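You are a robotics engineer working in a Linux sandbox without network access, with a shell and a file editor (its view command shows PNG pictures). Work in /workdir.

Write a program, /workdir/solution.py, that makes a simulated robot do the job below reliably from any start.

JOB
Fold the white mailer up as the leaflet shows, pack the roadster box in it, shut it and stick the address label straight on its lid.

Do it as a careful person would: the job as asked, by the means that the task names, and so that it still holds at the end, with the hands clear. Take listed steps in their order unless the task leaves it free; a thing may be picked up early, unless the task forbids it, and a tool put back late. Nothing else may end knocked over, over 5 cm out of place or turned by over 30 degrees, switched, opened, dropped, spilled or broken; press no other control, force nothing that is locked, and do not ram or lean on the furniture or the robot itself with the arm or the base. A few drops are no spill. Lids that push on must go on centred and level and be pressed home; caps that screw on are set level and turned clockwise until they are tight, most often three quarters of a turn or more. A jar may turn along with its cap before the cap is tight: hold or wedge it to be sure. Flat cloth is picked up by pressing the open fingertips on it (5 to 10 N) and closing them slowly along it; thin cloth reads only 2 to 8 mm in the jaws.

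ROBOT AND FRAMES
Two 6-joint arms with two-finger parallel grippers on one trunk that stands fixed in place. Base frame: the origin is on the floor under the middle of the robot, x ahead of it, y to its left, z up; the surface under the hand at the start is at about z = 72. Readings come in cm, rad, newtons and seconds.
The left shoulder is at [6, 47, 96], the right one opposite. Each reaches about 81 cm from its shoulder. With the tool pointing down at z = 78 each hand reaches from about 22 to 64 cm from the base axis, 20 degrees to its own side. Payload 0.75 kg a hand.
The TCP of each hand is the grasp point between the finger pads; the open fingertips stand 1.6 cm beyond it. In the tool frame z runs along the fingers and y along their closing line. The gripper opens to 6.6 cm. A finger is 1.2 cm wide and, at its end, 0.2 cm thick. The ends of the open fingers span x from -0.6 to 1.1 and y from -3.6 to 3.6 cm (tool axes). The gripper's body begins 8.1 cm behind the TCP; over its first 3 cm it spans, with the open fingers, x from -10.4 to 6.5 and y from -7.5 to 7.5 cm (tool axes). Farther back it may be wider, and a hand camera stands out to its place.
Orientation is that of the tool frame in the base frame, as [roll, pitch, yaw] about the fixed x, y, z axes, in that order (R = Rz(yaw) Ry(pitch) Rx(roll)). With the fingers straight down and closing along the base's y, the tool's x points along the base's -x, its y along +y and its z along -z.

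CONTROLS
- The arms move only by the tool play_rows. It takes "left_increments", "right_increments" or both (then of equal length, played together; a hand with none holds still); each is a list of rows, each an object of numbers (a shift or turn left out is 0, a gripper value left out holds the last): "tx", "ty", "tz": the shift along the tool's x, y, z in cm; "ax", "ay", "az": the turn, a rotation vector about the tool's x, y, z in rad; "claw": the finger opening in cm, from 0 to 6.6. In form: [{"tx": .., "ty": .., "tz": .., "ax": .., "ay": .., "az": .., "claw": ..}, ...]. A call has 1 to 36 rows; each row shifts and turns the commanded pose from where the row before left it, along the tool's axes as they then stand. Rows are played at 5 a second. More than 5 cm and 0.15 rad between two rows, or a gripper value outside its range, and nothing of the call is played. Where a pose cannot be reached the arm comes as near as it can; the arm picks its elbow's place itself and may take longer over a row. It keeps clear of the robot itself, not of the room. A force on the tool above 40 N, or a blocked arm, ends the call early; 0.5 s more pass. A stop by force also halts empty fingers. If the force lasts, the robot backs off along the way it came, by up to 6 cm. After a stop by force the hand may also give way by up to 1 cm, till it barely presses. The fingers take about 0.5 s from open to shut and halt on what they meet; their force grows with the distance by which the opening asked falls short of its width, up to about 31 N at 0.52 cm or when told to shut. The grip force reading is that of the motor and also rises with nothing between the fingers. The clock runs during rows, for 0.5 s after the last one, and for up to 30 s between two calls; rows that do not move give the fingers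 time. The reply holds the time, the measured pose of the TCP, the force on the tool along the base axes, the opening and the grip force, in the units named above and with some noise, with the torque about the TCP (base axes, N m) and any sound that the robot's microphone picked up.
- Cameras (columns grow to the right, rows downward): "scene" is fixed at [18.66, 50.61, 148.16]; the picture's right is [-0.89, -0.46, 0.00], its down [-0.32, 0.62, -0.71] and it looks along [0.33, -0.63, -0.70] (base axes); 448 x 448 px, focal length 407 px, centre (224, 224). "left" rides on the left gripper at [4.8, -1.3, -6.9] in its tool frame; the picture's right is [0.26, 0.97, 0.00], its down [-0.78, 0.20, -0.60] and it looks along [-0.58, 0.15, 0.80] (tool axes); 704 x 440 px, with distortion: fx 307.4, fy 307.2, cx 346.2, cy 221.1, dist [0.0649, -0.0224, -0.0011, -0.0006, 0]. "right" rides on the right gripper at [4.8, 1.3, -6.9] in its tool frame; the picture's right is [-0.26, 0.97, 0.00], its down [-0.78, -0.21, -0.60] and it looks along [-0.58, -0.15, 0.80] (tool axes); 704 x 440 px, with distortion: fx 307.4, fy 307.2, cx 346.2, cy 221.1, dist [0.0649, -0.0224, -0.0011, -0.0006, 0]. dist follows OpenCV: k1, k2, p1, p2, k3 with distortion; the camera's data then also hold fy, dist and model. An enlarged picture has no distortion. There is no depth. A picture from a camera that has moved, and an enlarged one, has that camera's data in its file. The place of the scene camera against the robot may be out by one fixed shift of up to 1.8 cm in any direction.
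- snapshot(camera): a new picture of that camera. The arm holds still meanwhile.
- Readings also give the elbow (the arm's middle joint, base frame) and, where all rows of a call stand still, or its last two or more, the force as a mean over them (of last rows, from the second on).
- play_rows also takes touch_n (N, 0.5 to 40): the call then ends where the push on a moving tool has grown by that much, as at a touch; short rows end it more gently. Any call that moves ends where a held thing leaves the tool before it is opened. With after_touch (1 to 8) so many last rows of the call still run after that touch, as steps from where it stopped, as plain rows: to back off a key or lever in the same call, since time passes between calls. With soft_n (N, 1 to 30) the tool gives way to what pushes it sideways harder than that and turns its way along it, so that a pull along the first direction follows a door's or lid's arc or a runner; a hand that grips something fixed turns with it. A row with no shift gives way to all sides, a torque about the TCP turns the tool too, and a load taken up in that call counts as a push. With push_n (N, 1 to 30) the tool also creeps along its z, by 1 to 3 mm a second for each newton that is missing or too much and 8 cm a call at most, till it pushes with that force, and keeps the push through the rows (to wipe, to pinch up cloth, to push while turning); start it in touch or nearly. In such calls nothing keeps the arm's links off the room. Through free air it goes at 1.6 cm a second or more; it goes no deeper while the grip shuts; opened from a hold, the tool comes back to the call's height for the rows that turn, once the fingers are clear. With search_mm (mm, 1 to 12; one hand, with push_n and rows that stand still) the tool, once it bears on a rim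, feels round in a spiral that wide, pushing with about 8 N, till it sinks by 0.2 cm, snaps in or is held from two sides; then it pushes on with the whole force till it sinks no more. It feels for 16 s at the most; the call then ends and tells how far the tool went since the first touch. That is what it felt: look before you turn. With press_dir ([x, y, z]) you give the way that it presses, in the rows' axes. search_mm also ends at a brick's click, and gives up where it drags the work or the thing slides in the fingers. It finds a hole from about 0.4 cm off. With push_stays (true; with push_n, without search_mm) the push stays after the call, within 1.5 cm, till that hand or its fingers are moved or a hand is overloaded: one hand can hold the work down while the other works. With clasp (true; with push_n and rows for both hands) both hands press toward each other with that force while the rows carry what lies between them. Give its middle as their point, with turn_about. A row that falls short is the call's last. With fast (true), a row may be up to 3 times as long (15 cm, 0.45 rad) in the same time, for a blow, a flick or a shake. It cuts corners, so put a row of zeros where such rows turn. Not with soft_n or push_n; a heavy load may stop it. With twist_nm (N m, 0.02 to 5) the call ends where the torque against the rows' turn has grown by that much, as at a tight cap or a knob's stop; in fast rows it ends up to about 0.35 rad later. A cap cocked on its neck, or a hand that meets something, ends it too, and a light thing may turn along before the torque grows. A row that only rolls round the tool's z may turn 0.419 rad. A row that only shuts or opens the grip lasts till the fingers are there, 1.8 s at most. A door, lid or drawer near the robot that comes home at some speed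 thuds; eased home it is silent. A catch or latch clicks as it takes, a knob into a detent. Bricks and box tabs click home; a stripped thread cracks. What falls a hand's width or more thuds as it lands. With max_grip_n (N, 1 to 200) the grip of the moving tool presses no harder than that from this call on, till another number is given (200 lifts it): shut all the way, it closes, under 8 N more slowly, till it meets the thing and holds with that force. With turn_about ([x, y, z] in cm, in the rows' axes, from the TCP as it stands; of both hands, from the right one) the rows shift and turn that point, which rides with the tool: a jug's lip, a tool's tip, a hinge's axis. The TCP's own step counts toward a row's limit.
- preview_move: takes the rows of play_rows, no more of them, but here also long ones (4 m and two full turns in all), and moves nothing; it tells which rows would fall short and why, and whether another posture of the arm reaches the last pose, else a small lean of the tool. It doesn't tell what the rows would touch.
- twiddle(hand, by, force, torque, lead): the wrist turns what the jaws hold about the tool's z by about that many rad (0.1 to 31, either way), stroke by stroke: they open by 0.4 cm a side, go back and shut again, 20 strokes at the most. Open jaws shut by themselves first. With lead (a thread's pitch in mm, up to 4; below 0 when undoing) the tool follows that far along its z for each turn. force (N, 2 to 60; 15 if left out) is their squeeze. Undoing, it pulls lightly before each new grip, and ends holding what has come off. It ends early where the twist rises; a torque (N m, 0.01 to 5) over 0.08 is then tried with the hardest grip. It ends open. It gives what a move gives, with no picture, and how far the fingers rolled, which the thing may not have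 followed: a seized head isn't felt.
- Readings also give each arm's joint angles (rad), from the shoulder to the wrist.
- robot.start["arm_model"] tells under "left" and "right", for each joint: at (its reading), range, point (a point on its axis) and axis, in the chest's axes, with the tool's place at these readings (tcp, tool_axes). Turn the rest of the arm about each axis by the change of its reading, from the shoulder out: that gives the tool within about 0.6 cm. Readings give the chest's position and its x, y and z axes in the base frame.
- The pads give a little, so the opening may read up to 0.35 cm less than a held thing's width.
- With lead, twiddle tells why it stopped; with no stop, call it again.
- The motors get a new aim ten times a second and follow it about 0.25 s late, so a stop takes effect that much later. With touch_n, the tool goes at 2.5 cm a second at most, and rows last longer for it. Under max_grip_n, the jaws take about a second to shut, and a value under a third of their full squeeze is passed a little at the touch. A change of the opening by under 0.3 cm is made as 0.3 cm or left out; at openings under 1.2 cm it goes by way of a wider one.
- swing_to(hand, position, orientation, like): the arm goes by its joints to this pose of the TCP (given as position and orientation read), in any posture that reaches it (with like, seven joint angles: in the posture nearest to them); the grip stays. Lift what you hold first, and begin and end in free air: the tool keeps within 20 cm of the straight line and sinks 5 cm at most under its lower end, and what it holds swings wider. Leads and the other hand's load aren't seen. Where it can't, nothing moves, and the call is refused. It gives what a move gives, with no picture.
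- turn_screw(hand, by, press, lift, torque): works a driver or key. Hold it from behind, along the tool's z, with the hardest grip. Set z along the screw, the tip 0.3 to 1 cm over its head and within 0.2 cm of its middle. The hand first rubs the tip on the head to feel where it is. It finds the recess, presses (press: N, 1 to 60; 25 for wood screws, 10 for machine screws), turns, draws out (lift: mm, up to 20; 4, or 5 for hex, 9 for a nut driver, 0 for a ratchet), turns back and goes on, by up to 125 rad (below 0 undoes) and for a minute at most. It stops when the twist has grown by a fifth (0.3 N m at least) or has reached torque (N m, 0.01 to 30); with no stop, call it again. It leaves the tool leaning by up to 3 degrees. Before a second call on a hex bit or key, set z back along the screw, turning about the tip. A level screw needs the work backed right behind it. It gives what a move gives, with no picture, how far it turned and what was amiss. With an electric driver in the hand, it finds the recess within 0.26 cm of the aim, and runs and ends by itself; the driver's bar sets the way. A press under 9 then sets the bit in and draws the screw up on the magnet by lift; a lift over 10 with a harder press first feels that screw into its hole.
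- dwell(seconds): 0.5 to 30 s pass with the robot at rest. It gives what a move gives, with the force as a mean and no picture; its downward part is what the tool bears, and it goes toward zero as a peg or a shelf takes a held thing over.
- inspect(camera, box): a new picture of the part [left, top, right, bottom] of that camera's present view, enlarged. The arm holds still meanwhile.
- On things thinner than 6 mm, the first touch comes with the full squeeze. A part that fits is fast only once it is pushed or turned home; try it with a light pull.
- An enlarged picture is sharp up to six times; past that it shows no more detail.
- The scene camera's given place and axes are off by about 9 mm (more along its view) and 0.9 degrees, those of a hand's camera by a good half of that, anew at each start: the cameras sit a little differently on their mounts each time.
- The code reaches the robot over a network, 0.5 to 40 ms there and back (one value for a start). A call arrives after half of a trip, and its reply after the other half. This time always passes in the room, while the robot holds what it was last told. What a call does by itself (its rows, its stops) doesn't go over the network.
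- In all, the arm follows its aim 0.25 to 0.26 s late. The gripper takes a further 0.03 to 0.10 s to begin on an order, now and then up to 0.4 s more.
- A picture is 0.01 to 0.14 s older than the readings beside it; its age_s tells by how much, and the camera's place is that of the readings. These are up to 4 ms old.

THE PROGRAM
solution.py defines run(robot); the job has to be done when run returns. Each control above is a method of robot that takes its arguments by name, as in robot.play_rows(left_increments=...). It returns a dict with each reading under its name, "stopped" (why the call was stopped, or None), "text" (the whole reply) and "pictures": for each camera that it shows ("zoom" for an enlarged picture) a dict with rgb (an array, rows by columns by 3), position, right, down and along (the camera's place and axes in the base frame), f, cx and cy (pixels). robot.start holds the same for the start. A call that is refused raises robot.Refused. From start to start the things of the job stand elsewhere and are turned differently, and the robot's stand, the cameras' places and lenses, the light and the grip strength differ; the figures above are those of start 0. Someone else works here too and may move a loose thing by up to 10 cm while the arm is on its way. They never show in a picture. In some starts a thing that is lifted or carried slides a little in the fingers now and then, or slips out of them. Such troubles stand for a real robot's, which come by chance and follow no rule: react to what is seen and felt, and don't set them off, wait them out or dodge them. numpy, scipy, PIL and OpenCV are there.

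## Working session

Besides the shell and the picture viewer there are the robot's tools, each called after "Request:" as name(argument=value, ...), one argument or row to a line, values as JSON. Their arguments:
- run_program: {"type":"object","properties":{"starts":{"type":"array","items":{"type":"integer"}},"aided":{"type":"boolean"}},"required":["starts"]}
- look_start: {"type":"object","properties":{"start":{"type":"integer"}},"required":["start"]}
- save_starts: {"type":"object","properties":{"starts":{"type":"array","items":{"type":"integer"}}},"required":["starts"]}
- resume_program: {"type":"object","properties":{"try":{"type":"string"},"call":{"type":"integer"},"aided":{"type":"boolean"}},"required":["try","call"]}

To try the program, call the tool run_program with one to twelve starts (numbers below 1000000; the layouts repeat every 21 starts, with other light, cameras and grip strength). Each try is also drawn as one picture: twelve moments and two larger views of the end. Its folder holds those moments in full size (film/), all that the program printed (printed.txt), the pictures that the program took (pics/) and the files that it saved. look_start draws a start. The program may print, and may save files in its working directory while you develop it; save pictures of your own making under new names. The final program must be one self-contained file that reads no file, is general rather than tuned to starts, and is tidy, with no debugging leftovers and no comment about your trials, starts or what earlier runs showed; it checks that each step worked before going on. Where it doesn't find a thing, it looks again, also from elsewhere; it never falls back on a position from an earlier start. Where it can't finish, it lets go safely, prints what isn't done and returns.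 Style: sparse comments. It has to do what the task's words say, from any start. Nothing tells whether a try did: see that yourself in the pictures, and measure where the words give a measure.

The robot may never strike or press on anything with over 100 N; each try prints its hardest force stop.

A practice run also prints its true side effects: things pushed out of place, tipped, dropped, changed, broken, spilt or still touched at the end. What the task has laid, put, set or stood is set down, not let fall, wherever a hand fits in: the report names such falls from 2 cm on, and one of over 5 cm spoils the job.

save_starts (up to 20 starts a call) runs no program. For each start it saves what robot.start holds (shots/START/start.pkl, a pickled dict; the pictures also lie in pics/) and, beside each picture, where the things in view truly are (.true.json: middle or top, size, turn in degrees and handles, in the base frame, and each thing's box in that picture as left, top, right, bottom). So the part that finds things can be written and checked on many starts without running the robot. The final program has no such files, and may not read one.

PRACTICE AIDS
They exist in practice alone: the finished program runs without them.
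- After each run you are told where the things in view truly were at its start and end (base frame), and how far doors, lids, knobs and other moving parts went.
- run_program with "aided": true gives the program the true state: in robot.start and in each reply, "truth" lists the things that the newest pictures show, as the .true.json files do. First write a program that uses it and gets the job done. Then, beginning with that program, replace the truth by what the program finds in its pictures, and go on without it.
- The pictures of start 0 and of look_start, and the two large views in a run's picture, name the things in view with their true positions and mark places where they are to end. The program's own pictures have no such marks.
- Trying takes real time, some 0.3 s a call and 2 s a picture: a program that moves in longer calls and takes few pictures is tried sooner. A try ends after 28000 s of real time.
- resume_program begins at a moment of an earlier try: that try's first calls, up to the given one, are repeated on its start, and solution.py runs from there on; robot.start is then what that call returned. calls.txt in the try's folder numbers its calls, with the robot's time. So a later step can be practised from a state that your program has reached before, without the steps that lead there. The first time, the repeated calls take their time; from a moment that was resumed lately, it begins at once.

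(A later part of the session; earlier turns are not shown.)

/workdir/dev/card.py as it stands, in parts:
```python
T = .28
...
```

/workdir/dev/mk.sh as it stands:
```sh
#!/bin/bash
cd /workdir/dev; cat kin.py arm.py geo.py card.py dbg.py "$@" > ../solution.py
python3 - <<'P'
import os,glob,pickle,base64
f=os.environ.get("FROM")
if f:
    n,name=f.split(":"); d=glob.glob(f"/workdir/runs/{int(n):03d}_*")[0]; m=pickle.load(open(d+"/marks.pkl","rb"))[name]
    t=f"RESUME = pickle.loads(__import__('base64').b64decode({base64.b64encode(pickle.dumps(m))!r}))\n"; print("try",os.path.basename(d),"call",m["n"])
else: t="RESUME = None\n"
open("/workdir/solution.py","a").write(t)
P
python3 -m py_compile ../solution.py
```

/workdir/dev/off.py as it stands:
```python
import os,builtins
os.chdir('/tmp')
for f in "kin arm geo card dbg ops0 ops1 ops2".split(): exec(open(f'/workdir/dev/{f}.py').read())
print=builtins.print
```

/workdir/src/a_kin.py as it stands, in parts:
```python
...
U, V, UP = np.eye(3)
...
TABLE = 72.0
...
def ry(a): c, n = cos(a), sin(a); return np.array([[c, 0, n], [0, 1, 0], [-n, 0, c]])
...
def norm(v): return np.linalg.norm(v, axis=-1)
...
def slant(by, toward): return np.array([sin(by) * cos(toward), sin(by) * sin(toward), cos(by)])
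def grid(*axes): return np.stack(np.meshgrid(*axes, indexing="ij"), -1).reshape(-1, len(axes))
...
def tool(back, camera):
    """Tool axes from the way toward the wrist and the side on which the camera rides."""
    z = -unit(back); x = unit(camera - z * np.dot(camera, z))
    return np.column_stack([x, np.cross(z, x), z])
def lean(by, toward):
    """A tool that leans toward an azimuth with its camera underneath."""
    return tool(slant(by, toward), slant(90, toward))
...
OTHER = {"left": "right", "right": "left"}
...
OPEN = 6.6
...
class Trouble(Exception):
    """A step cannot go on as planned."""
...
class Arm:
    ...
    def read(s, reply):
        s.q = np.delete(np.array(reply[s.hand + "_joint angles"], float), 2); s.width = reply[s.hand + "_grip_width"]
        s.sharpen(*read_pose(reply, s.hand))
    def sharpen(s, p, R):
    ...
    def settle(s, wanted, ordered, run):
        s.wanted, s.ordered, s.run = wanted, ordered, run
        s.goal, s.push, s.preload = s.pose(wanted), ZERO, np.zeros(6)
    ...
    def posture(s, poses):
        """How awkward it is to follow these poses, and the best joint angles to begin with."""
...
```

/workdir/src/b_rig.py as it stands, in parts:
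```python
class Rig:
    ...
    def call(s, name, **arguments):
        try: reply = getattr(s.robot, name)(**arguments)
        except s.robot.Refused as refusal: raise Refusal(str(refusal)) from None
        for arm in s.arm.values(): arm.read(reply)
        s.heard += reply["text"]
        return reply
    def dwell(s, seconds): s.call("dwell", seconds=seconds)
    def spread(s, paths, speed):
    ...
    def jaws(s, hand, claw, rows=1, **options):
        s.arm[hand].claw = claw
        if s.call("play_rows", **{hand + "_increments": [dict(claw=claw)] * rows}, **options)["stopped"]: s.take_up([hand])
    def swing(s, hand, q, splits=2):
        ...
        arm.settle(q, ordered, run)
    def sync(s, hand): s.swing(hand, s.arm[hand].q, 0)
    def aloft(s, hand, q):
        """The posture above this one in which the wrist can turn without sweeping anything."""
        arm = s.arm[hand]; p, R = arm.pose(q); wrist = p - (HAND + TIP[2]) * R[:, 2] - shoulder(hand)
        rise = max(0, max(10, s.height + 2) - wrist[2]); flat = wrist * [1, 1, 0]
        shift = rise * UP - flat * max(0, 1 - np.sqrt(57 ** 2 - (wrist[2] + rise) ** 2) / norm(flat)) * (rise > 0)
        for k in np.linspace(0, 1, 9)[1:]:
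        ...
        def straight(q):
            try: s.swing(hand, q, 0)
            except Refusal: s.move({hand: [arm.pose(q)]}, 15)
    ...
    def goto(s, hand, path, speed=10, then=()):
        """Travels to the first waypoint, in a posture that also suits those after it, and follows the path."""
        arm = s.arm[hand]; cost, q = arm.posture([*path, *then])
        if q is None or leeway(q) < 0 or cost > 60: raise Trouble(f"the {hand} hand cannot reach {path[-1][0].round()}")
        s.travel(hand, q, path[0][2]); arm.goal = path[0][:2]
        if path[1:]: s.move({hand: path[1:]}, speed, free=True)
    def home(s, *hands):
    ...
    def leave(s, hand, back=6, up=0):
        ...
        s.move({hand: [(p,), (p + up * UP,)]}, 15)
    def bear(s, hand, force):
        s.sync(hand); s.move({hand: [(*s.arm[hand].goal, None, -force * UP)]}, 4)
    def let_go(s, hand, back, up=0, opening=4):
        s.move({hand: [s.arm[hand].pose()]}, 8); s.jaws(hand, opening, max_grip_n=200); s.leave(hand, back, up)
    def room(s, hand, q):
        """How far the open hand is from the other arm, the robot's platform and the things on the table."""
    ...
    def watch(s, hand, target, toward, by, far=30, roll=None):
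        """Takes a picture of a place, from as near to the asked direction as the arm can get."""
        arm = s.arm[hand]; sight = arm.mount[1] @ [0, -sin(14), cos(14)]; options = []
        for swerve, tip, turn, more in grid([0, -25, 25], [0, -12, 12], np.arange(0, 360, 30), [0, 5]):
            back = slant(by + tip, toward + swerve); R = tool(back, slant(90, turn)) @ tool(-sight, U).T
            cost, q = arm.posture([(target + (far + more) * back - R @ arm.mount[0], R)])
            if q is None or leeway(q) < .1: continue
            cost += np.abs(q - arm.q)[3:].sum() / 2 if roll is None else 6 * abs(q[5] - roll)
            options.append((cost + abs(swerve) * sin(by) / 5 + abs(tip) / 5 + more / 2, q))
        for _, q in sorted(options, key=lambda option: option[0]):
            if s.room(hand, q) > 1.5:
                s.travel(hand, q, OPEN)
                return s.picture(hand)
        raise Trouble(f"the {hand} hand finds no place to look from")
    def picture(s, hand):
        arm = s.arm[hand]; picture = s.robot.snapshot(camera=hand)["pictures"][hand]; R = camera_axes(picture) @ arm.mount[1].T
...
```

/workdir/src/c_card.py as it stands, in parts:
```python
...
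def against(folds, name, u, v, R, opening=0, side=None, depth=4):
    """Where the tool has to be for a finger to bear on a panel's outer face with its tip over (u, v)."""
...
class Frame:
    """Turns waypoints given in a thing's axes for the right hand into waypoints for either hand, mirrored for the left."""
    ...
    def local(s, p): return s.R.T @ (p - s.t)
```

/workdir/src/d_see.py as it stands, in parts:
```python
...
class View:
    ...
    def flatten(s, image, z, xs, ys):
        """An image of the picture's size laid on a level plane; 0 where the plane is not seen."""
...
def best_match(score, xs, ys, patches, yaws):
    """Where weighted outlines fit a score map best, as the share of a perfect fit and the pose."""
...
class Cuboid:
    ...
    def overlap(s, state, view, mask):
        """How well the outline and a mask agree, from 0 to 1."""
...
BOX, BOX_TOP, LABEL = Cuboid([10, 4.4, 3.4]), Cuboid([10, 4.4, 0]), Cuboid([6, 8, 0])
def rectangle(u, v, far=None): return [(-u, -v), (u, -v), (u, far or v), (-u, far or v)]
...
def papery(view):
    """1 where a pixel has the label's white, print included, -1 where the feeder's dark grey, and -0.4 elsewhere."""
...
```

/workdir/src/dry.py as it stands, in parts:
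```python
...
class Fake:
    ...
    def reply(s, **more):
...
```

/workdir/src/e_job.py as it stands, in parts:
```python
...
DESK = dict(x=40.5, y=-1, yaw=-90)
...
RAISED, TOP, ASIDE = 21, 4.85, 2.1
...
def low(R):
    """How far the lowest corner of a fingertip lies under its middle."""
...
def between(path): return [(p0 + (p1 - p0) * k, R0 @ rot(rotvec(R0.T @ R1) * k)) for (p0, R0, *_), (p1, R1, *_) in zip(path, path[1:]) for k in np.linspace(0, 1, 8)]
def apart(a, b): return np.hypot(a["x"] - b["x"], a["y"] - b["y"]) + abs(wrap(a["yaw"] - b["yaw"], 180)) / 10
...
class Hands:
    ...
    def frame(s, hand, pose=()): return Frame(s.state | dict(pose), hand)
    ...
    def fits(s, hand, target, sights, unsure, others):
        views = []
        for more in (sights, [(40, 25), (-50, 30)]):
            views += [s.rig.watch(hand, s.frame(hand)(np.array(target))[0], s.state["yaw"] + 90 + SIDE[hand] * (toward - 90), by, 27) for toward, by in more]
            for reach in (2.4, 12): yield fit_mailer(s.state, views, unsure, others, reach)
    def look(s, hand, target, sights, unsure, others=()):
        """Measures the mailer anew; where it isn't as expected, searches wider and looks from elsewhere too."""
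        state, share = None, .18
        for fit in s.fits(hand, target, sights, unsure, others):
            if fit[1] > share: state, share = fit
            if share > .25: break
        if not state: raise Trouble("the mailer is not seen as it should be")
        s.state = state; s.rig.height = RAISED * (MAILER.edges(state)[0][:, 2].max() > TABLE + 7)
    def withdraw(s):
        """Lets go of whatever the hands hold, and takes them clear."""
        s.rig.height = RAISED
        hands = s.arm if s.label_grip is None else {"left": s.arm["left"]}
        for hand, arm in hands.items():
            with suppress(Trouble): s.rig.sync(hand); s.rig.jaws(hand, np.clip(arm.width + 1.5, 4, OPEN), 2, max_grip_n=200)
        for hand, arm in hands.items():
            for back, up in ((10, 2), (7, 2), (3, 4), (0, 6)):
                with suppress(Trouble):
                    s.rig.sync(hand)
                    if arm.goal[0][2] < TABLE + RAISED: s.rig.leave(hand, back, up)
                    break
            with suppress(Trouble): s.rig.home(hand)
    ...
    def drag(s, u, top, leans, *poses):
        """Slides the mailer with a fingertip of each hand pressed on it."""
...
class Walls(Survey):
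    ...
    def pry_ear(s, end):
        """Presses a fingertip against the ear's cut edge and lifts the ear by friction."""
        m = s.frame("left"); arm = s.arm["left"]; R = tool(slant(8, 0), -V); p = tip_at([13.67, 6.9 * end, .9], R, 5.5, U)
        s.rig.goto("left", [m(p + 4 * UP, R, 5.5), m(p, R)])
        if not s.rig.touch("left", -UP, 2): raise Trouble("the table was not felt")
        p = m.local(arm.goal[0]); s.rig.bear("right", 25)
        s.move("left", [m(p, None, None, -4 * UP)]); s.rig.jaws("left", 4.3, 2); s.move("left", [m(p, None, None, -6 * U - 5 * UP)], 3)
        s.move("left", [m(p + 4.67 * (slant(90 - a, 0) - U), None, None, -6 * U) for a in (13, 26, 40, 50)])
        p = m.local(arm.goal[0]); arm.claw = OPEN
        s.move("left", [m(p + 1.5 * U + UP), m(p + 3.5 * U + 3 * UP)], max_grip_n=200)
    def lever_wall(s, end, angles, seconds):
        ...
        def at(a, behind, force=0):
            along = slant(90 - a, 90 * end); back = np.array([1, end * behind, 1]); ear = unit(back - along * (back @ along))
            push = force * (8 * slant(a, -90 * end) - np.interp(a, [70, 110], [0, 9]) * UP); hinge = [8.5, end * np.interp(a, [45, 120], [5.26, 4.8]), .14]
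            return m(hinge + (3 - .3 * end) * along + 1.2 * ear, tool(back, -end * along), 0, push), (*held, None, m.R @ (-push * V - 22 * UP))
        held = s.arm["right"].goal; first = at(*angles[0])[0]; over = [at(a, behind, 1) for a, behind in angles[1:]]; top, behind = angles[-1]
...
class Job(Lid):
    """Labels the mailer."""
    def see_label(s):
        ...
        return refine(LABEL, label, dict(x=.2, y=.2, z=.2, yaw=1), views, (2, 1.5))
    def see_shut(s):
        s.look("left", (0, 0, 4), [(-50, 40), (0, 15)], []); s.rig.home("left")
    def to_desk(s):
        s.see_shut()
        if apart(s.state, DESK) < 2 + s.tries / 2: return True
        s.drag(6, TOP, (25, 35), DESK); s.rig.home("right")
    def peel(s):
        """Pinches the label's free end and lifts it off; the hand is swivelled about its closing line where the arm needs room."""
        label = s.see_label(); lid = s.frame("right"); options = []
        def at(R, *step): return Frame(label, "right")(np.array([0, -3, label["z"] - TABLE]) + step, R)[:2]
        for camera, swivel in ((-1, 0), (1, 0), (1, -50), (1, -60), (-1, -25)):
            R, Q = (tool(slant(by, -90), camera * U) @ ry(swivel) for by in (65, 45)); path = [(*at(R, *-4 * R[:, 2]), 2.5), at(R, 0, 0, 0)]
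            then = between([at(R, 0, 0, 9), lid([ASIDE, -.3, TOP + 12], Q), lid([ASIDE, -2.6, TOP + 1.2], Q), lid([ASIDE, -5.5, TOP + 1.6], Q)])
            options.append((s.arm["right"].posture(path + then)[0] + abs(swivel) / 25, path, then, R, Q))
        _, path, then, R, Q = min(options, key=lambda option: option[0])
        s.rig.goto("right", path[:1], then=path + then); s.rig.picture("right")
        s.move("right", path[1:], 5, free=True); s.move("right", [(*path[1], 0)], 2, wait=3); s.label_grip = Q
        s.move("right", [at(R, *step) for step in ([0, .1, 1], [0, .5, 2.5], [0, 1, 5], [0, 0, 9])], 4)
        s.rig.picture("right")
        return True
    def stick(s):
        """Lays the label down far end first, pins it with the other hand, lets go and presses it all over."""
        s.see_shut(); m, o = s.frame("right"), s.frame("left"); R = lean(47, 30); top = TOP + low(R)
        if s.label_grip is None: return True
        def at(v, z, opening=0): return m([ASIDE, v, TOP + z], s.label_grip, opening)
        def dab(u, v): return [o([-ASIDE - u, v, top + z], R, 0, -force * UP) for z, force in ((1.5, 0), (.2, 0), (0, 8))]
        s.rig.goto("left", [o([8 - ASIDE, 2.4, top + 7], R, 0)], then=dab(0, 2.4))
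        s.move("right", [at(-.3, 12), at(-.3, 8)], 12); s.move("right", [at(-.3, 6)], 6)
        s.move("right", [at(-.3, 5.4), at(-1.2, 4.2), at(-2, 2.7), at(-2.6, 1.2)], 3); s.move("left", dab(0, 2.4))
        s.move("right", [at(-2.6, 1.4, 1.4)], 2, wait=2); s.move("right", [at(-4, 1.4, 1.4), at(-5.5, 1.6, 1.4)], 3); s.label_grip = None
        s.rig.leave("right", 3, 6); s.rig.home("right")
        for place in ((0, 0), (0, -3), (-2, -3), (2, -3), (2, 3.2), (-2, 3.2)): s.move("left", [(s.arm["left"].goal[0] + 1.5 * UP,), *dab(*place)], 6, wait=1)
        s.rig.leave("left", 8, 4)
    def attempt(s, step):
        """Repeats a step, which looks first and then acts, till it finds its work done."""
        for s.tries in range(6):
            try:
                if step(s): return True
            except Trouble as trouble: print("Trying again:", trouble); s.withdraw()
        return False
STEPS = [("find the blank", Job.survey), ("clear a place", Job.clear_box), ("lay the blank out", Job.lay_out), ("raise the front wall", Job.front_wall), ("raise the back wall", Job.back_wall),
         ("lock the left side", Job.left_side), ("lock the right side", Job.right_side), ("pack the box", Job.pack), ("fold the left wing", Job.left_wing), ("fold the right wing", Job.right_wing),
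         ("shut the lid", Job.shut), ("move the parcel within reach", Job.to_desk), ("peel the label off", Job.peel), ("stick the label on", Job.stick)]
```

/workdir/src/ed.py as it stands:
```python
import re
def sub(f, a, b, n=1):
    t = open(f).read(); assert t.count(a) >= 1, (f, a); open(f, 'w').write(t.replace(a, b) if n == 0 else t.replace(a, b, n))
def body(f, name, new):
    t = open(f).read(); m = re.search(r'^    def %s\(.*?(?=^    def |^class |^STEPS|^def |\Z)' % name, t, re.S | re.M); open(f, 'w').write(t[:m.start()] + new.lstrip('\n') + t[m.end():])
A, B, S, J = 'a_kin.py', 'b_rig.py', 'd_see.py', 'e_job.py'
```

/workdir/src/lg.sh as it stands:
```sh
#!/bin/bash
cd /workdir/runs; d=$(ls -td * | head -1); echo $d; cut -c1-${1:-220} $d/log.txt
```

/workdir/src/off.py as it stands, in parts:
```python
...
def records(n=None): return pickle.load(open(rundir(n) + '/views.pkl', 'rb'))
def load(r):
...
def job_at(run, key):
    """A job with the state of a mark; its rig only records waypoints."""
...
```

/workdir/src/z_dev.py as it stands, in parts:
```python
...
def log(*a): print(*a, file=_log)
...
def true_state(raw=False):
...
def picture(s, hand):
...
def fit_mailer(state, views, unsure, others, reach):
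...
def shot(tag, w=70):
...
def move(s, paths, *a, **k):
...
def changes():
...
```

View /workdir/v/a.png

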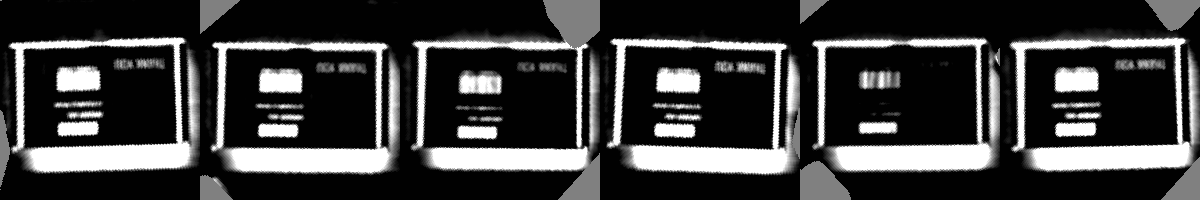

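```bash
cd /workdir/src; cat > /tmp/e.py <<'E'
exec(open('ed.py').read())
# rig: robust sync, force-aware bear, watch fallback
sub(A,'''s.width = reply[s.hand + "_grip_width"]
''','''s.width = reply[s.hand + "_grip_width"]; s.force = norm(np.array(reply[s.hand + "_force"], float))
''')
sub(B,'''        for arm in s.arm.values(): arm.read(reply)
''','''        for arm in s.arm.values():
            arm.read(reply)
            if reply["stopped"]: arm.ordered = arm.q
''')
sub(B,'''    def sync(s, hand): s.swing(hand, s.arm[hand].q, 0)
''','''    def sync(s, hand):
        """Makes the pose that the hand has got to the one it is to keep."""
        arm = s.arm[hand]
        try: s.swing(hand, arm.q, 0)
        except Refusal: arm.settle(arm.q, arm.ordered, np.zeros(6))
''')
sub(B,'''        s.sync(hand); s.move({hand: [(*s.arm[hand].goal, None, -force * UP)]}, 4)
''','''        """Presses down, less where the joints' friction brings the reading near the force limit."""
        arm = s.arm[hand]; s.sync(hand); s.move({hand: [(*arm.goal, None, -force * UP)]}, 4)
        if arm.force > 29: s.move({hand: [(*arm.goal, None, -max(12, force + 29 - arm.force) * UP)]}, 4)
''')
sub(B,'''        raise Trouble(f"the {hand} hand finds no place to look from")
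''','''        if far > 40: raise Trouble(f"the {hand} hand finds no place to look from")
        return s.watch(hand, target, toward, .7 * by, far + 4, roll)
''')
sub(J,'s.rig.bear("right", 25)','s.rig.bear("right", 23)')
sub(J,'(*held, None, m.R @ (-push * V - 22 * UP))','(*held, None, m.R @ (-push * V - 19 * UP))')
sub(J,'''            with suppress(Trouble): s.rig.sync(hand); s.rig.jaws(hand, np.clip(arm.width + 1.5, 4, OPEN), 2, max_grip_n=200)
''','''            with suppress(Trouble): s.rig.sync(hand)
            with suppress(Trouble): s.rig.jaws(hand, np.clip(arm.width + 1.5, 4, OPEN), 2, max_grip_n=200)
''')
open(S,'a').write('''def inky(view):
    """1 where a pixel lies in black print, and -1 where it is blank."""
    grey = view.rgb.max(2); blank = cv2.morphologyEx(grey, cv2.MORPH_CLOSE, np.ones((25, 25)))
    return np.clip(13 * (1 - cv2.blur(grey / (blank + 1), (5, 5))) - 1.8, -1, 1)
def find_print(view, lid, z):
    """How well the label's barcode and heading are matched on the lid, and where."""
    xs, ys = lid["x"] + np.arange(-4.6, 4.6, .15), lid["y"] + np.arange(-7.2, 7.2, .15)
    patches = [(rectangle(3, 4), 0, -.6), (rectangle(2.2, -.1, 2.1), 0, 0), (rectangle(2, 3.2, -.9), 0, 1), (rectangle(2, -2.2, 3.4), 0, 1)]
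    return best_match(view.flatten(inky(view), z, xs, ys), xs, ys, patches, lid["yaw"] + np.arange(-30, 31, 2))
''')
sub(J,'''            for reach in (2.4, 12): yield fit_mailer(s.state, views, unsure, others, reach)''','''            for reach in (2.4, 12): yield *fit_mailer(s.state, views, unsure, others, reach), views''')
sub(J,'if fit[1] > share: state, share = fit','if fit[1] > share: state, share, views = fit')
sub(J,'''.max() > TABLE + 7)
''','''.max() > TABLE + 7)
        return views
''')
t=open(J).read(); i=t.index('    def see_shut(s):'); j=t.index('    def attempt(s, step):')
t=t[:i]+'''    def see_shut(s):
        """Looks at the shut mailer; gives the label's pose if it is on the lid."""
        views = s.look("left", (0, 0, 4), [(-50, 40), (0, 15)], []); s.rig.home("left")
        share, label = max((find_print(view, s.state, TABLE + TOP) for view in views), key=lambda fit: fit[0])
        return label if share > .5 else None
    def to_desk(s):
        s.see_shut()
        if apart(s.state, DESK) < 2 + s.tries / 2: return True
        s.drag(6, TOP, (25, 35), DESK); s.rig.home("right")
    def peel(s):
        """Pinches the label's free end and lifts it off; the hand is swivelled about its closing line where the arm needs room."""
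        label = s.see_label(); lid = s.frame("right"); options = []
        def at(R, *step): return Frame(label, "right")(np.array([0, -3, label["z"] - TABLE]) + step, R)[:2]
        def in_place(): view = s.rig.picture("right"); return LABEL.overlap(label, view, papery(view))
        for camera, swivel in ((-1, 0), (1, 0), (1, -50), (1, -60), (-1, -25)):
            R, Q = (tool(slant(by, -90), camera * U) @ ry(swivel) for by in (65, 45)); path = [(*at(R, *4 * UP - 4 * R[:, 2]), 4), (*at(R, *-4 * R[:, 2]), 2.5), at(R, 0, 0, 0)]
            then = between([at(R, 0, 0, 9), lid([ASIDE, -.3, TOP + 12], Q), lid([ASIDE, -2.6, TOP + 1.2], Q), lid([ASIDE, -5.5, TOP + 1.6], Q)])
            options.append((s.arm["right"].posture(path + then)[0] + abs(swivel) / 25, path, then, R, Q))
        _, path, then, R, Q = min(options, key=lambda option: option[0]); s.rig.goto("right", path[:1], then=path + then)
        if in_place() < .75 - .15 * s.tries: raise Trouble("the label is no longer where it was seen")
        s.move("right", path[1:], 5, free=True); s.move("right", [(*path[-1], 0)], 2, wait=3); s.label_grip = Q
        s.move("right", [at(R, *step) for step in ([0, .1, 1], [0, .5, 2.5], [0, 1, 5], [0, 0, 9])], 4)
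        if in_place() > .5: s.label_grip = None; raise Trouble("the label stayed on its feeder")
    def dab(s, pose, u, v, R): return [s.frame("left", pose)([-u, v, TOP + low(R) + z], R, 0, -force * UP) for z, force in ((1.5, 0), (.2, 0), (0, 8))]
    def stick(s):
        """Lays the label down far end first, pins it with the other hand and lets go."""
        if s.label_grip is None:
            if s.see_shut(): return True
            s.peel()
        s.see_shut(); m = s.frame("right"); R = lean(47, 30); pin = s.dab({}, ASIDE, 2.4, R)
        def at(v, z, opening=0): return m([ASIDE, v, TOP + z], s.label_grip, opening)
        s.rig.goto("left", [s.frame("left")([8 - ASIDE, 2.4, TOP + 7.5], R, 0)], then=pin)
        s.move("right", [at(-.3, 12), at(-.3, 8)], 12); s.move("right", [at(-.3, 6)], 6)
        s.move("right", [at(-.3, 5.4), at(-1.2, 4.2), at(-2, 2.7), at(-2.6, 1.2)], 3); s.move("left", pin)
        s.move("right", [at(-2.6, 1.4, 1.4)], 2, wait=2); away = [at(-4, 1.4, 1.4), at(-5.5, 1.6, 1.4)]; s.label_grip = None
        s.move("right", away, 3); s.rig.leave("right", 3, 6); s.rig.home("right")
        s.move("left", pin[:1] + s.dab({}, ASIDE, 0, R), 6, wait=1); s.rig.leave("left", 8, 4)
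    def smooth(s):
        """Presses the label down all over, and checks that it is straight."""
        label = s.see_shut()
        if not label: raise Trouble("the label is not seen on the lid")
        places = (0, -3), (-2, -3), (2, -3), (2, 0), (-2, 0), (-2, 3), (2, 3)
        dabs = min(([s.dab(label, *place, lean(by, toward)) for place in places] for by, toward in grid([35, 47], [30, 0, 60])), key=lambda dabs: s.arm["left"].posture(sum(dabs, []))[0])
        p, R, *_ = dabs[0][0]; s.rig.goto("left", [(p + 5 * UP, R, 0)], then=sum(dabs, []))
        for dab in dabs: s.move("left", dab, 6, wait=1); s.move("left", dab[:1], 8)
        s.rig.leave("left", 8, 4); label = s.see_shut()
        return label and abs(label["yaw"] - s.state["yaw"]) < 9
'''+t[j:]
t=t.replace('("peel the label off", Job.peel), ("stick the label on", Job.stick)]','("stick the label on", Job.stick), ("press the label down straight", Job.smooth)]')
open(J,'w').write(t)
E
python3 /tmp/e.py; grep -n "class Frame" -A14 a_kin.py c_card.py | cut -d- -f3-; cat > /tmp/v.py <<'E'
exec(open('/workdir/src/off.py').read())
for k in (1,3,8,12,13,15):
    R=records(f'140_start{k}'); S_=[r for r in R if r['stage']=='stick']; out=[]
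    for r in (S_[0],S_[1],S_[-2],S_[-1]):
        v=load(r); st=r['state']; sh,p=find_print(v,st,TABLE+TOP); out.append(f"{sh:.2f} {Frame(st,'right').local(np.array([p['x'],p['y'],0]))[:2]} {round(p['yaw']-st['yaw'])}")
    s=job_at(f'140_start{k}','stick'); label=s.state|dict(y=s.state['y']-2.1); places = (0, -3), (-2, -3), (2, -3), (2, 0), (-2, 0), (-2, 3), (2, 3)
    print(k,out,[round(s.arm['left'].posture(sum([s.dab(label, *place, lean(by, toward)) for place in places],[]))[0],1) for by, toward in grid([35, 47], [30, 0, 60])])
E
python3 /tmp/v.py
```

```text
c_card.py:47:class Frame:
    """Turns waypoints given in a thing's axes for the right hand into waypoints for either hand, mirrored for the left."""
    def __init__(s, pose, hand):
        s.R = rz(pose["yaw"]) @ np.diag([SIDE[hand], 1, 1]); s.t = np.array([pose["x"], pose["y"], TABLE]); s.flip = np.diag([1, SIDE[hand], 1])
    def __call__(s, p, R=None, claw=None, force=ZERO): return s.R @ p + s.t, None if R is None else s.R @ R @ s.flip, claw, s.R @ force
    def local(s, p): return s.R.T @ (p - s.t)
1 ['0.13 [-3.76 -0.62] -2', '0.14 [-3.91 -0.47] -2', '0.86 [2.1  0.01] -2', '0.89 [ 2.25 -0.15] -2'] [np.float64(24.8), np.float64(1.3), inf, np.float64(20.8), np.float64(2.2), inf]
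3 ['0.20 [-3.75 -0.56] 0', '0.16 [-4.05 -0.41] 0', '0.86 [2.1  0.21] -4', '0.88 [2.1  0.06] 0'] [np.float64(28.3), np.float64(1.4), inf, np.float64(23.4), np.float64(2.3), inf]
8 ['0.14 [-4.05 -0.56] 0', '0.13 [-4.05 -0.41] 0', '0.86 [2.1  0.21] -4', '0.85 [2.1  0.36] 0'] [np.float64(28.5), np.float64(1.5), inf, np.float64(23.8), np.float64(2.4), inf]
12 ['0.19 [-3.58 -0.66] 2', '0.19 [-3.73 -0.67] 2', '0.87 [2.39 0.27] -2', '0.89 [2.4  0.12] -2'] [np.float64(31.2), np.float64(1.4), inf, np.float64(26.6), np.float64(2.2), inf]
13 ['0.12 [ 3.11 -3.88] 8', '0.12 [ 4.01 -3.89] 8', '0.82 [2.1  0.03] 0', '0.67 [ 2.1  -0.12] 0'] [np.float64(30.9), np.float64(1.4), inf, np.float64(24.5), np.float64(2.3), inf]
15 ['0.18 [-3.32 -0.77] -10', '0.17 [-3.47 -0.61] -10', '0.86 [ 2.55 -0.01] -2', '0.90 [ 2.4  -0.01] -2'] [np.float64(19.8), np.float64(1.5), inf, np.float64(17.7), np.float64(2.4), inf]
```

```bash
cd /workdir/src; python3 - <<'E'
exec(open('ed.py').read())
sub(J,'''        places = (0, -3), (-2, -3), (2, -3), (2, 0), (-2, 0), (-2, 3), (2, 3)
        dabs = min(([s.dab(label, *place, lean(by, toward)) for place in places] for by, toward in grid([35, 47], [30, 0, 60])), key=lambda dabs: s.arm["left"].posture(sum(dabs, []))[0])
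        p, R, *_ = dabs[0][0]; s.rig.goto("left", [(p + 5 * UP, R, 0)], then=sum(dabs, []))
''','''        dabs = [s.dab(label, u, v, lean(35, 0)) for u, v in ((0, -3), (-2, -3), (2, -3), (2, 0), (-2, 0), (-2, 3), (2, 3))]
        p, R, *_ = dabs[0][0]; s.rig.goto("left", [(p + 5 * UP, R, 0)], then=sum(dabs, []))
''')
sub(J,'R = lean(47, 30); pin','R = lean(47, 24); pin')
E
cat > x6.py <<'E'
def nolock(s, hand): log("state", s.state, true_state()); shot("rolled", 35); s.rig.picture(hand); s.rig.picture(OTHER[hand])
Job.lock = nolock
E
FROM=140_2:roll_left DO='s.roll("left")' SHOTS=1 RETRY=0 TRACE=roll,lock ./mk.sh x6.py
```

```text
try 140_start2 call 292
```

Request:
resume_program(
  try="140_start2",
  call=292,
  aided=true,
)

```text
start 2: the program ran to its end; ended at 463 s after 17 calls; force stops 0; side effects: parcel back is still touched; parcel left side is still touched; parcel left inner is still touched; parcel right dust is still touched; picture: runs/141_start2/film.png
truly, at the start (base frame, cm): white mailer middle [26.8, -6.6, 72.1], turned -90.0 degrees; roadster box middle [45.3, 11.2, 73.7], turned -39.0 degrees; white mailer inside top [27.2, -6.6, 72.3], turned -90.0 degrees; address label middle [41.4, -34.8, 79.5], turned -98.0 degrees; label feeder middle [45.7, -35.4, 75.7], turned -98.0 degrees; white mailer left back ear middle [34.4, 4.1, 72.1], turned to 0.0 degrees (shut 90.0, open 0.0); white mailer left lid wing middle [42.2, 2.7, 72.1], turned to 0.0 degrees (shut 90.0, open 0.0); white mailer left outer wall middle [26.9, 4.6, 72.1], turned to -0.0 degrees (shut 90.0, open 0.0); white mailer left wall top middle [26.9, 7.4, 72.1], turned to 0.0 degrees (shut 90.0, open 0.0); white mailer back wall middle [34.5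, -6.7, 72.1], turned to -0.0 degrees (shut 90.0, open 0.0); white mailer left inner wall middle [26.9, 10.0, 72.1], turned to 0.0 degrees (shut 90.0, open 0.0); white mailer lid middle [42.0, -6.7, 72.1], turned to -0.0 degrees (shut 90.0, open 0.0); white mailer left front ear middle [19.4, 4.2, 72.1], turned to -0.0 degrees (shut 90.0, open 0.0); white mailer tuck flap middle [49.1, -6.7, 72.1], turned to 0.0 degrees (shut 90.0, open 0.0); white mailer right inner wall middle [26.8, -23.3, 72.1], turned to 0.0 degrees (shut 90.0, open 0.0); white mailer right lid wing middle [42.1, -16.1, 72.1], turned to 0.0 degrees (shut 90.0, open 0.0)
truly, at the end (base frame, cm): white mailer middle [35.7, 3.3, 72.1], turned -93.0 degrees; roadster box middle [57.8, 20.5, 73.7], turned -90.0 degrees; white mailer inside top [36.1, 3.3, 72.3], turned -93.0 degrees; address label middle [41.4, -34.8, 79.5], turned -98.0 degrees; white mailer left wall top middle [36.2, 11.8, 76.9], turned to 98.5 degrees (shut 90.0, open 0.0); white mailer left inner wall middle [36.1, 10.2, 74.9], turned to 48.3 degrees (shut 90.0, open 0.0); white mailer left outer wall middle [36.2, 12.2, 74.6], turned to 89.1 degrees (shut 90.0, open 0.0); white mailer left front ear middle [33.1, 12.0, 74.5], turned to 89.8 degrees (shut 90.0, open 0.0); white mailer right back ear middle [40.3, -7.7, 74.4], turned to -1.2 degrees (shut 90.0, open 0.0); white mailer left back ear middle [39.1, 11.6, 74.4], turned to 89.4 degrees (shut 90.0, open 0.0); white mailer right lid wing middle [41.3, -6.4, 82.1], turned to 4.2 degrees (shut 90.0, open 0.0); white mailer right outer wall middle [35.0, -7.9, 72.2], turned to 1.0 degrees (shut 90.0, open 0.0); white mailer right wall top middle [34.9, -10.7, 72.2],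 turned to 1.3 degrees (shut 90.0, open 0.0); white mailer back wall middle [40.9, 3.0, 74.6], turned to 91.6 degrees (shut 90.0, open 0.0); white mailer front wall middle [30.3, 3.6, 74.5], turned to 87.0 degrees (shut 90.0, open 0.0); white mailer left lid wing middle [42.5, 12.3, 82.1], turned to 1.0 degrees (shut 90.0, open 0.0)
truly, parts that move: white mailer left back ear turns from 90 (shut) to 0 (open) degrees: 0 at the start, -6.3 to 137.3 on the way, 89.4 at the end; white mailer left lid wing turns from 90 (shut) to 0 (open) degrees: 0 at the start, 0 to 1.4 on the way, 1 at the end; white mailer left outer wall turns from 90 (shut) to 0 (open) degrees: -0 at the start, -0.1 to 90.5 on the way, 89.1 at the end; white mailer left wall top turns from 90 (shut) to 0 (open) degrees: 0 at the start, 0 to 98.5 on the way, 98.5 at the end; white mailer back wall turns from 90 (shut) to 0 (open) degrees: -0 at the start, -0 to 135.6 on the way, 91.6 at the end; white mailer left inner wall turns from 90 (shut) to 0 (open) degrees: 0 at the start, 0 to 48.3 on the way, 48.3 at the end; white mailer lid turns from 90 (shut) to 0 (open) degrees: -0 at the start, -14.9 to 7.8 on the way, -14.3 at the end; white mailer left front ear turns from 90 (shut) to 0 (open) degrees: -0 at the start, -33.1 to 138.6 on the way, 89.8 at the end
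```

```bash
cd /workdir/src; ./lg.sh 160 | grep -v "^state"; ls ../runs/141*/
```

```text
141_start2
     297 roll l [16.4 -2.3 4.1] e[-0.1 -0. -0. ] w6.2 x=35.5 y=3.6 yaw=-94 F=89 B=92 lid=-14 LFE=84 LBE=88 LW=1 LO=48 LT=32 LI=1 RFE=-21 RBE=-1 RW=3 RO=1 RT=1 
     298 roll l [13.7 -2.2 5.6] e[-0. 0.1 0.2] w6.2 LFE=86 LO=62 LT=35 
     299 roll l [10.1 -2.1 5.9] e[-0.6 -0.1 0.1] w6.2 LFE=90 LBE=90 LO=90 LT=42 
     300 roll l [9.5 -1.5 5.6] e[-0.3 -0.1 0.1] w6.2 yaw=-93 LT=62 LI=6 
     301 roll l [9.3 -0.9 4.9] e[-0.2 -0. 0.2] w6.2 LT=66 LI=31 
     302 roll l [8.5 -0.7 3.8] e[-0.2 -0.1 -0. ] w4.6 F=87 B=92 LO=88 LT=98 LI=29 RW=4 
     303 roll l [7.7 -0.8 3.1] e[-0.1 -0.2 0. ] w3.2 LI=39 
     304 roll l [7.6 -0.6 2.7] e[-0.2 -0. 0.4] w2.5 LO=89 LI=48 
  [305] rolled: 
  [308] roll left: 
  label u 37.75 v 7.69 z 7.50 yaw -5 lid -14 flap -0
== end @309 sim 462 real 31 cpu 1
calls.txt
d0305.png
d0308.png
film
film.png
log.txt
marks.pkl
notes.pkl
pics
printed.txt
solution.py
views.pkl
```

```bash
cd /workdir/runs; grep -l " roll l " */log.txt | tr '\n' ' '; for d in $(grep -l " roll l " */log.txt | tail -4 | head -3); do echo $d; grep " roll l " $d | head -8 | cut -c1-120; done; grep -h "sweep left" 140_*/log.txt | cut -c1-100; grep -h "fold_ear left" 140_*/log.txt | cut -c8-70 | paste - - | head -12
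```

```text
105_start8/log.txt 106_start0/log.txt 106_start3/log.txt 107_start5/log.txt 108_start5/log.txt 109_start5/log.txt 110_start5/log.txt 113_start5/log.txt 115_start5/log.txt 116_start5/log.txt 117_start5/log.txt 122_start1/log.txt 123_start1/log.txt 131_start3/log.txt 133_start3/log.txt 134_start3/log.txt 135_start3/log.txt 136_start3/log.txt 141_start2/log.txt 134_start3/log.txt
     359 roll l [16.5 -2.3 4.3] e[-0. -0. 0.1] w6.2 x=34.9 y=3.1 yaw=-90 F=88 B=92 lid=-15 LFE=84 LBE=88 LO=46 LT=30 LI=
     360 roll l [13.8 -2.3 5.5] e[0.1 -0. 0.1] w6.2 LFE=85 LO=61 LT=32 
     361 roll l [10.2 -2.2 5.7] e[-0.5 -0.2 0. ] w6.2 LFE=90 LBE=90 LO=90 LT=37 
     362 roll l [9.6 -1.5 5.3] e[-0.2 -0.1 -0.1] w6.2 LT=63 LI=7 
     363 roll l [9.2 -1. 4.8] e[-0.2 -0.1 0.1] w6.2 LT=66 LI=35 
     364 roll l [8.6 -0.7 3.8] e[-0.1 -0.1 -0. ] w4.7 LO=88 LT=98 LI=32 RW=4 
     365 roll l [7.8 -0.7 3.1] e[-0. -0.1 -0. ] w3.2 F=86 LI=46 
     366 roll l [7.3 -0.6 2.5] e[-0.4 0. 0.2] w2.5 LI=51 
135_start3/log.txt
     359 roll l [16.5 -2.3 4.3] e[0. -0.1 0.1] w6.2 x=34.9 y=3.1 yaw=-90 F=88 B=92 lid=-15 LFE=83 LBE=88 LO=46 LT=30 LI=
     360 roll l [13.7 -2.2 5.6] e[0. 0. 0.1] w6.2 LFE=85 LO=61 LT=32 
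     361 roll l [10.2 -2.2 5.7] e[-0.4 -0.2 0. ] w6.2 LFE=90 LBE=90 LO=90 LT=36 
     362 roll l [9.6 -1.5 5.3] e[-0.3 -0.1 -0.1] w6.2 LT=63 LI=7 
     363 roll l [9.2 -1. 4.8] e[-0.2 -0.1 0.1] w6.2 LT=66 LI=34 
     364 roll l [8.5 -0.7 3.9] e[-0.2 -0.1 0.1] w4.6 LO=86 LT=89 LI=39 RW=4 
     365 roll l [7.8 -0.7 2.9] e[-0.1 -0.1 -0.2] w3.2 F=86 LO=88 LT=98 LI=48 
     366 roll l [7.4 -0.6 2.5] e[-0.4 0. 0.2] w2.5 LI=51 
136_start3/log.txt
     359 roll l [16.5 -2.3 4.3] e[-0. -0.1 0.1] w6.2 x=34.9 y=3.1 yaw=-90 F=88 B=92 lid=-15 LFE=83 LBE=88 LO=46 LT=30 LI
     360 roll l [13.8 -2.2 5.6] e[0. 0. 0.1] w6.2 LFE=85 LO=61 LT=32 
     361 roll l [10.2 -2.2 5.7] e[-0.4 -0.3 0. ] w6.2 LFE=89 LBE=90 LO=89 LT=37 LI=2 
     362 roll l [9.6 -1.6 5.3] e[-0.2 -0.2 -0.1] w6.2 LO=90 LT=62 LI=7 
     363 roll l [9.3 -1. 4.8] e[-0.2 -0.1 0.1] w6.2 LT=66 LI=36 
     364 roll l [8.5 -0.6 3.9] e[-0.2 -0. 0.1] w4.7 LO=87 LT=92 LI=37 RW=4 
     365 roll l [7.8 -0.7 3. ] e[-0. -0.1 -0.1] w3.2 F=86 LO=88 LT=98 LI=48 
     366 roll l [7.4 -0.6 2.5] e[-0.4 -0. 0.2] w2.5 LI=51 
  [365] sweep left: y=3.2 LBE=87 LO=45 LT=32 LI=2 RW=2 RO=1 RT=1
  [288] sweep left: y=3.3 lid=-13 LBE=88 LO=45 LT=30 LI=2 RW=3 RO=1 RT=1
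  [284] sweep left: y=3.2 LBE=87 LW=0 LO=45 LT=35 LI=2 RO=1 RT=1
  [284] sweep left: x=35.2 y=3.1 lid=-17 LBE=86 LO=45 LT=34 LI=2 RW=7 RO=1 RT=1
  [404] sweep left: y=3.5 yaw=-93 LBE=87 LO=46 LT=32 LI=2 RO=1 RT=1
  [285] sweep left: x=35.0 y=3.1 LBE=87 LO=45 LT=31 LI=2 RO=1 RT=1
  [283] sweep left: y=3.2 B=91 LBE=87 LO=45 LT=30 LI=4 RW=5 RO=1 RT=1
  [285] sweep left: x=35.4 y=3.6 LBE=88 LO=45 LT=32 LI=2 RO=1 RT=1
  [348] sweep left: y=3.2 lid=-14 LFE=77 LBE=88 LO=45 LT=29 LI=2 RW=4 RO=1 RT=1
  [270] sweep left: x=35.2 y=3.3 lid=-13 LBE=88 LO=45 LT=30 LI=2 RW=4 RO=1 RT=1
 fold_ear left back: yaw=-93 LBE=86	 fold_ear left front: F=84 LFE=81
 fold_ear left back: LBE=79	 fold_ear left front: x=35.5 y=3.5 yaw=-93 F=82 LFE=78
 fold_ear left back: LBE=81	 fold_ear left front: y=3.4 F=84 LFE=82 RW=-2
 fold_ear left back: LBE=83	 fold_ear left front: yaw=-93 F=83 LFE=81
 fold_ear left back: LBE=82	 fold_ear left front: F=83 LFE=79
 fold_ear left back: y=3.4 LBE=81	 fold_ear left front: x=35.2 yaw=-92 F=82 LFE=78
 fold_ear left back: y=3.5 LBE=80	 fold_ear left front: x=35.6 F=81 LFE=79
 fold_ear left back: y=3.9 LBE=80	 fold_ear left front: F=83 LFE=81
 fold_ear left back: y=3.4 LBE=80	 fold_ear left front: x=35.2 F=83 LFE=76
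 fold_ear left back: LBE=80	 fold_ear left front: yaw=-92 F=82 LFE=79
```

```bash
cd /workdir/runs; for d in $(grep -l " roll r " */log.txt | tail -4); do echo $d; grep " roll r " $d | head -8 | cut -c1-150; done; for d in 115_start5 117_start5 123_start1; do echo $d; grep " roll l " $d/log.txt | head -9 | cut -c1-150; done
```

```text
106_start0/log.txt
     351 roll r [7.3 -0.5 2.2] e[-0.4 0.1 0.4] w3.2 x=33.9 RFE=89 RBE=89 RO=88 RT=99 RI=48
     352 roll r [7.8 -0.5 2.3] e[-0.5 0.1 0.5] w1.5 RT=78 RI=91
     353 roll r [8.1 -0.5 2.3] e[-0.4 0.1 0.5] w0.8 RO=90 RT=70 RI=110
     354 roll r [8.9 -0.8 1.2] e[-0.2 -0.2 0. ] w2.5 | l [9. -0.4 2. ] e[0.1 -0.5 -0.1] w0.8 x=33.6 yaw=-89 RT=83 RI=98
     355 roll r [8.3 -0.6 7.2] e[-0.2 0. 0.2] w3.5 | l [9. -0.3 2.1] e[0.2 -0.4 -0. ] w0.8 y=6.6 RI=96
     357 roll r [8.3 -0.8 5.3] e[-0.1 -0.2 0. ] w0.0 
     358 roll r [8.3 -0.8 5.3] e[-0. -0.2 0.1] w0.0 F=89
     359 roll r [8.1 -0.7 9.1] e[-0.2 -0.1 0.1] w0.0 
106_start3/log.txt
     352 roll r [7.7 -0.5 1.7] e[-0. 0.1 -0.1] w3.2 
     353 roll r [8.3 -0.5 1.9] e[0. 0.1 0.1] w1.3 yaw=-87 F=83 B=73 RFE=79
     354 roll r [8.3 -0.6 2. ] e[-0.1 0. 0.2] w0.0 B=71 RFE=84
     355 roll r [11.2 -0.4 0.4] e[2.1 0.2 -0.8] w2.2 | l [15.4 -3. 0.6] e[0.5 -0.1 -0.1] w0.3 y=1.7 yaw=-86 F=82 RFE=58 RBE=78
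     356 roll r [8.4 -0.5 7.2] e[-0.1 0.1 0.2] w3.5 | l [15.4 -3.1 0.6] e[0.6 -0.1 -0.1] w0.2 x=36.1 y=1.9 LI=89 RFE=66
     358 roll r [8.6 -0.8 4.7] e[0.2 -0.2 -0.6] w0.0 
     359 roll r [9.8 -2.1 2.5] e[1.5 -1.5 -2.7] w0.0 F=83 RFE=41
     360 roll r [8.1 -0.5 9.1] e[-0.3 0.1 0.1] w0.0 RFE=64
107_start5/log.txt
     357 roll r [7.5 -0.5 3. ] e[-0.1 0.1 0.1] w5.9 LW=0
     358 roll r [7.8 -0.5 1.6] e[-0.1 0.1 -0. ] w3.3 
     359 roll r [8.4 -0.5 1.8] e[0.1 0.1 -0. ] w1.3 RFE=86
     360 roll r [8.4 -0.5 1.8] e[-0. 0.1 0. ] w0.2 x=36.2 RFE=91
     361 roll r [11.3 -0.4 0.5] e[2.1 0.2 -0.7] w2.3 | l [15.5 -2. 1.5] e[1.1 -0. -0. ] w0.2 x=36.6 y=1.8 yaw=-88 LI=89 RFE=50
     362 roll r [8.4 -0.6 7.1] e[-0.1 0. 0.1] w3.5 | l [15.5 -2. 1.5] e[1.1 -0. -0. ] w0.2 LI=93 RFE=66
     363 roll r [8.7 -0.9 5. ] e[0.4 -0.3 -0.4] w0.0 
     364 roll r [9.5 -1.1 3.5] e[1.2 -0.5 -1.7] w0.0 F=93 RFE=58
117_start5/log.txt
     360 roll r [16.5 -1.6 4.3] e[-0.1 0.1 0.1] w6.2 
     361 roll r [14. -1.6 5.4] e[0. 0.1 -0.1] w6.1 RFE=86 RBE=87 RO=59 RT=37
     362 roll r [10.3 -1.6 5.9] e[-0.5 -0.1 0.2] w6.1 RFE=90 RBE=90 RO=90 RT=40
     363 roll r [9.6 -1.2 5.5] e[-0.3 -0.1 0. ] w6.1 RT=65 RI=6
     364 roll r [9.3 -0.9 4.7] e[-0.2 -0.1 -0. ] w6.1 RT=91 RI=8
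     365 roll r [8.5 -0.6 4. ] e[-0.1 0. 0.2] w4.6 RO=88 RT=99 RI=23
     366 roll r [7.8 -0.6 3.4] e[-0. 0. 0.3] w3.2 RI=38
     367 roll r [7.4 -0.5 2.9] e[-0.3 0.1 0.6] w2.6 RI=45
115_start5
     267 roll l [16.6 -1.7 4.3] e[-0. 0.1 0.1] w6.0 LO=47
     268 roll l [13.9 -1.7 5.5] e[0. 0. 0.1] w6.0 LFE=86 LO=61 LT=34
     269 roll l [10.3 -1.6 5.8] e[-0.5 -0.1 0. ] w6.0 LFE=90 LBE=90 LO=90 LT=40 LI=2
     270 roll l [9.6 -1.3 5.3] e[-0.3 -0.1 -0.1] w6.3 LT=64 LI=9
     271 roll l [9.3 -0.9 4.7] e[-0.2 -0.1 0. ] w6.3 LT=67 LI=36
     272 roll l [8.7 -0.6 3.6] e[-0. -0. -0.1] w4.6 LO=88 LT=98 LI=34
     273 roll l [7.9 -0.7 3. ] e[-0. -0.1 -0. ] w2.9 F=86 LI=46
     274 roll l [7.7 -0.8 2.1] e[-0.2 -0.2 -0.3] w2.3 LI=58
     275 roll l [7.7 -0.7 1.9] e[-0.3 -0.1 0.1] w2.0 LI=61
117_start5
     261 roll l [16.7 -1.7 4.2] e[0. 0. 0.] w6.2 x=34.9 y=3.4 yaw=-90 F=82 B=92 lid=-14 LFE=78 LBE=88 LO=47 LT=32 LI=1 RFE=-20 RBE=-1 RW=-1 RO=1 RT=1
     262 roll l [13.9 -1.7 5.5] e[0. 0. 0.] w6.2 LFE=82 LO=62 LT=35
     263 roll l [10.4 -1.6 5.8] e[-0.5 -0.1 0.1] w6.2 LFE=90 LBE=90 LO=90 LT=41 LI=2
     264 roll l [9.7 -1.2 5.4] e[-0.1 -0. -0.1] w6.1 LT=63 LI=8
     265 roll l [9.3 -0.8 4.8] e[-0.1 0. 0.1] w6.2 LT=66 LI=37
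     266 roll l [8.6 -0.6 3.9] e[-0.1 -0. 0.1] w4.7 LO=87 LT=81 LI=48
     267 roll l [7.8 -0.7 3.1] e[0. -0.1 -0.1] w3.1 LT=79 LI=64
     268 roll l [7.6 -0.6 2.5] e[-0.1 -0. 0.2] w2.5 LO=88 LT=78 LI=73
     273 roll l [8.1 -0.4 2.4] e[-0.2 0.2 0.2] w1.3 LO=89 LT=72 LI=103
123_start1
     343 roll l [16.6 -2.2 4.2] e[0.1 0. 0. ] w6.2 x=34.9 y=3.2 yaw=-90 F=88 B=91 lid=-16 LFE=84 LBE=87 LO=45 LT=33 LI=1 RFE=-20 RW=4 RT=1
     344 roll l [13.8 -2.2 5.5] e[0. 0. 0.] w6.2 LFE=85 LBE=88 LO=60 LT=35
     345 roll l [10.2 -2. 5.8] e[-0.5 -0. 0.1] w6.2 LFE=89 LBE=90 LO=89 LT=41 LI=2
     346 roll l [9.6 -1.4 5.4] e[-0.2 -0. -0. ] w6.1 LO=90 LT=65 LI=6
     347 roll l [9.3 -0.9 4.6] e[-0.1 -0. -0.1] w6.2 LT=92 LI=8
     348 roll l [8.6 -0.6 4. ] e[-0.1 0. 0.2] w4.7 LO=88 LT=99 LI=27
     349 roll l [7.7 -0.6 3.1] e[-0.1 -0. 0. ] w3.1 F=87 LI=42
     350 roll l [7.4 -0.5 2.7] e[-0.3 0.1 0.4] w2.5 LO=89 LI=48
```

```bash
cd /workdir/src; cat > x6.py <<'E'
def nolock(s, hand): log("done", true_state()["front"])
Job.lock = nolock
def square(s, hand, force, seconds):
    m = s.frame(hand); R = tool(slant(5, -90), U)
    def at(a, force=0): return m(against({"front": a}, "front", 5, -9, R), R, 0, force * V)
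    def F(): T = true_state(); return f"{T['front']:.1f}/{T['left front ear']:.0f}"
    a = F(); s.rig.goto(hand, [(at(68)[0] + 4 * UP, *at(68)[1:]), at(68)]); s.move(hand, [at(85), at(100, force)], 3, wait=2); b = F(); s.rig.dwell(seconds); c = F(); s.move(hand, [at(72)]); d = F(); s.rig.leave(hand, 4)
    e = F(); s.rig.dwell(5); log(force, seconds, a, b, c, d, e, F(), changes())
E
FROM=140_2:roll_left DO='square(s,"left",3,2); square(s,"left",3,25); square(s,"left",7,10); s.roll("left")' SHOTS=0 RETRY=0 TRACE=roll,lock ./mk.sh x6.py
```

```text
try 140_start2 call 292
```

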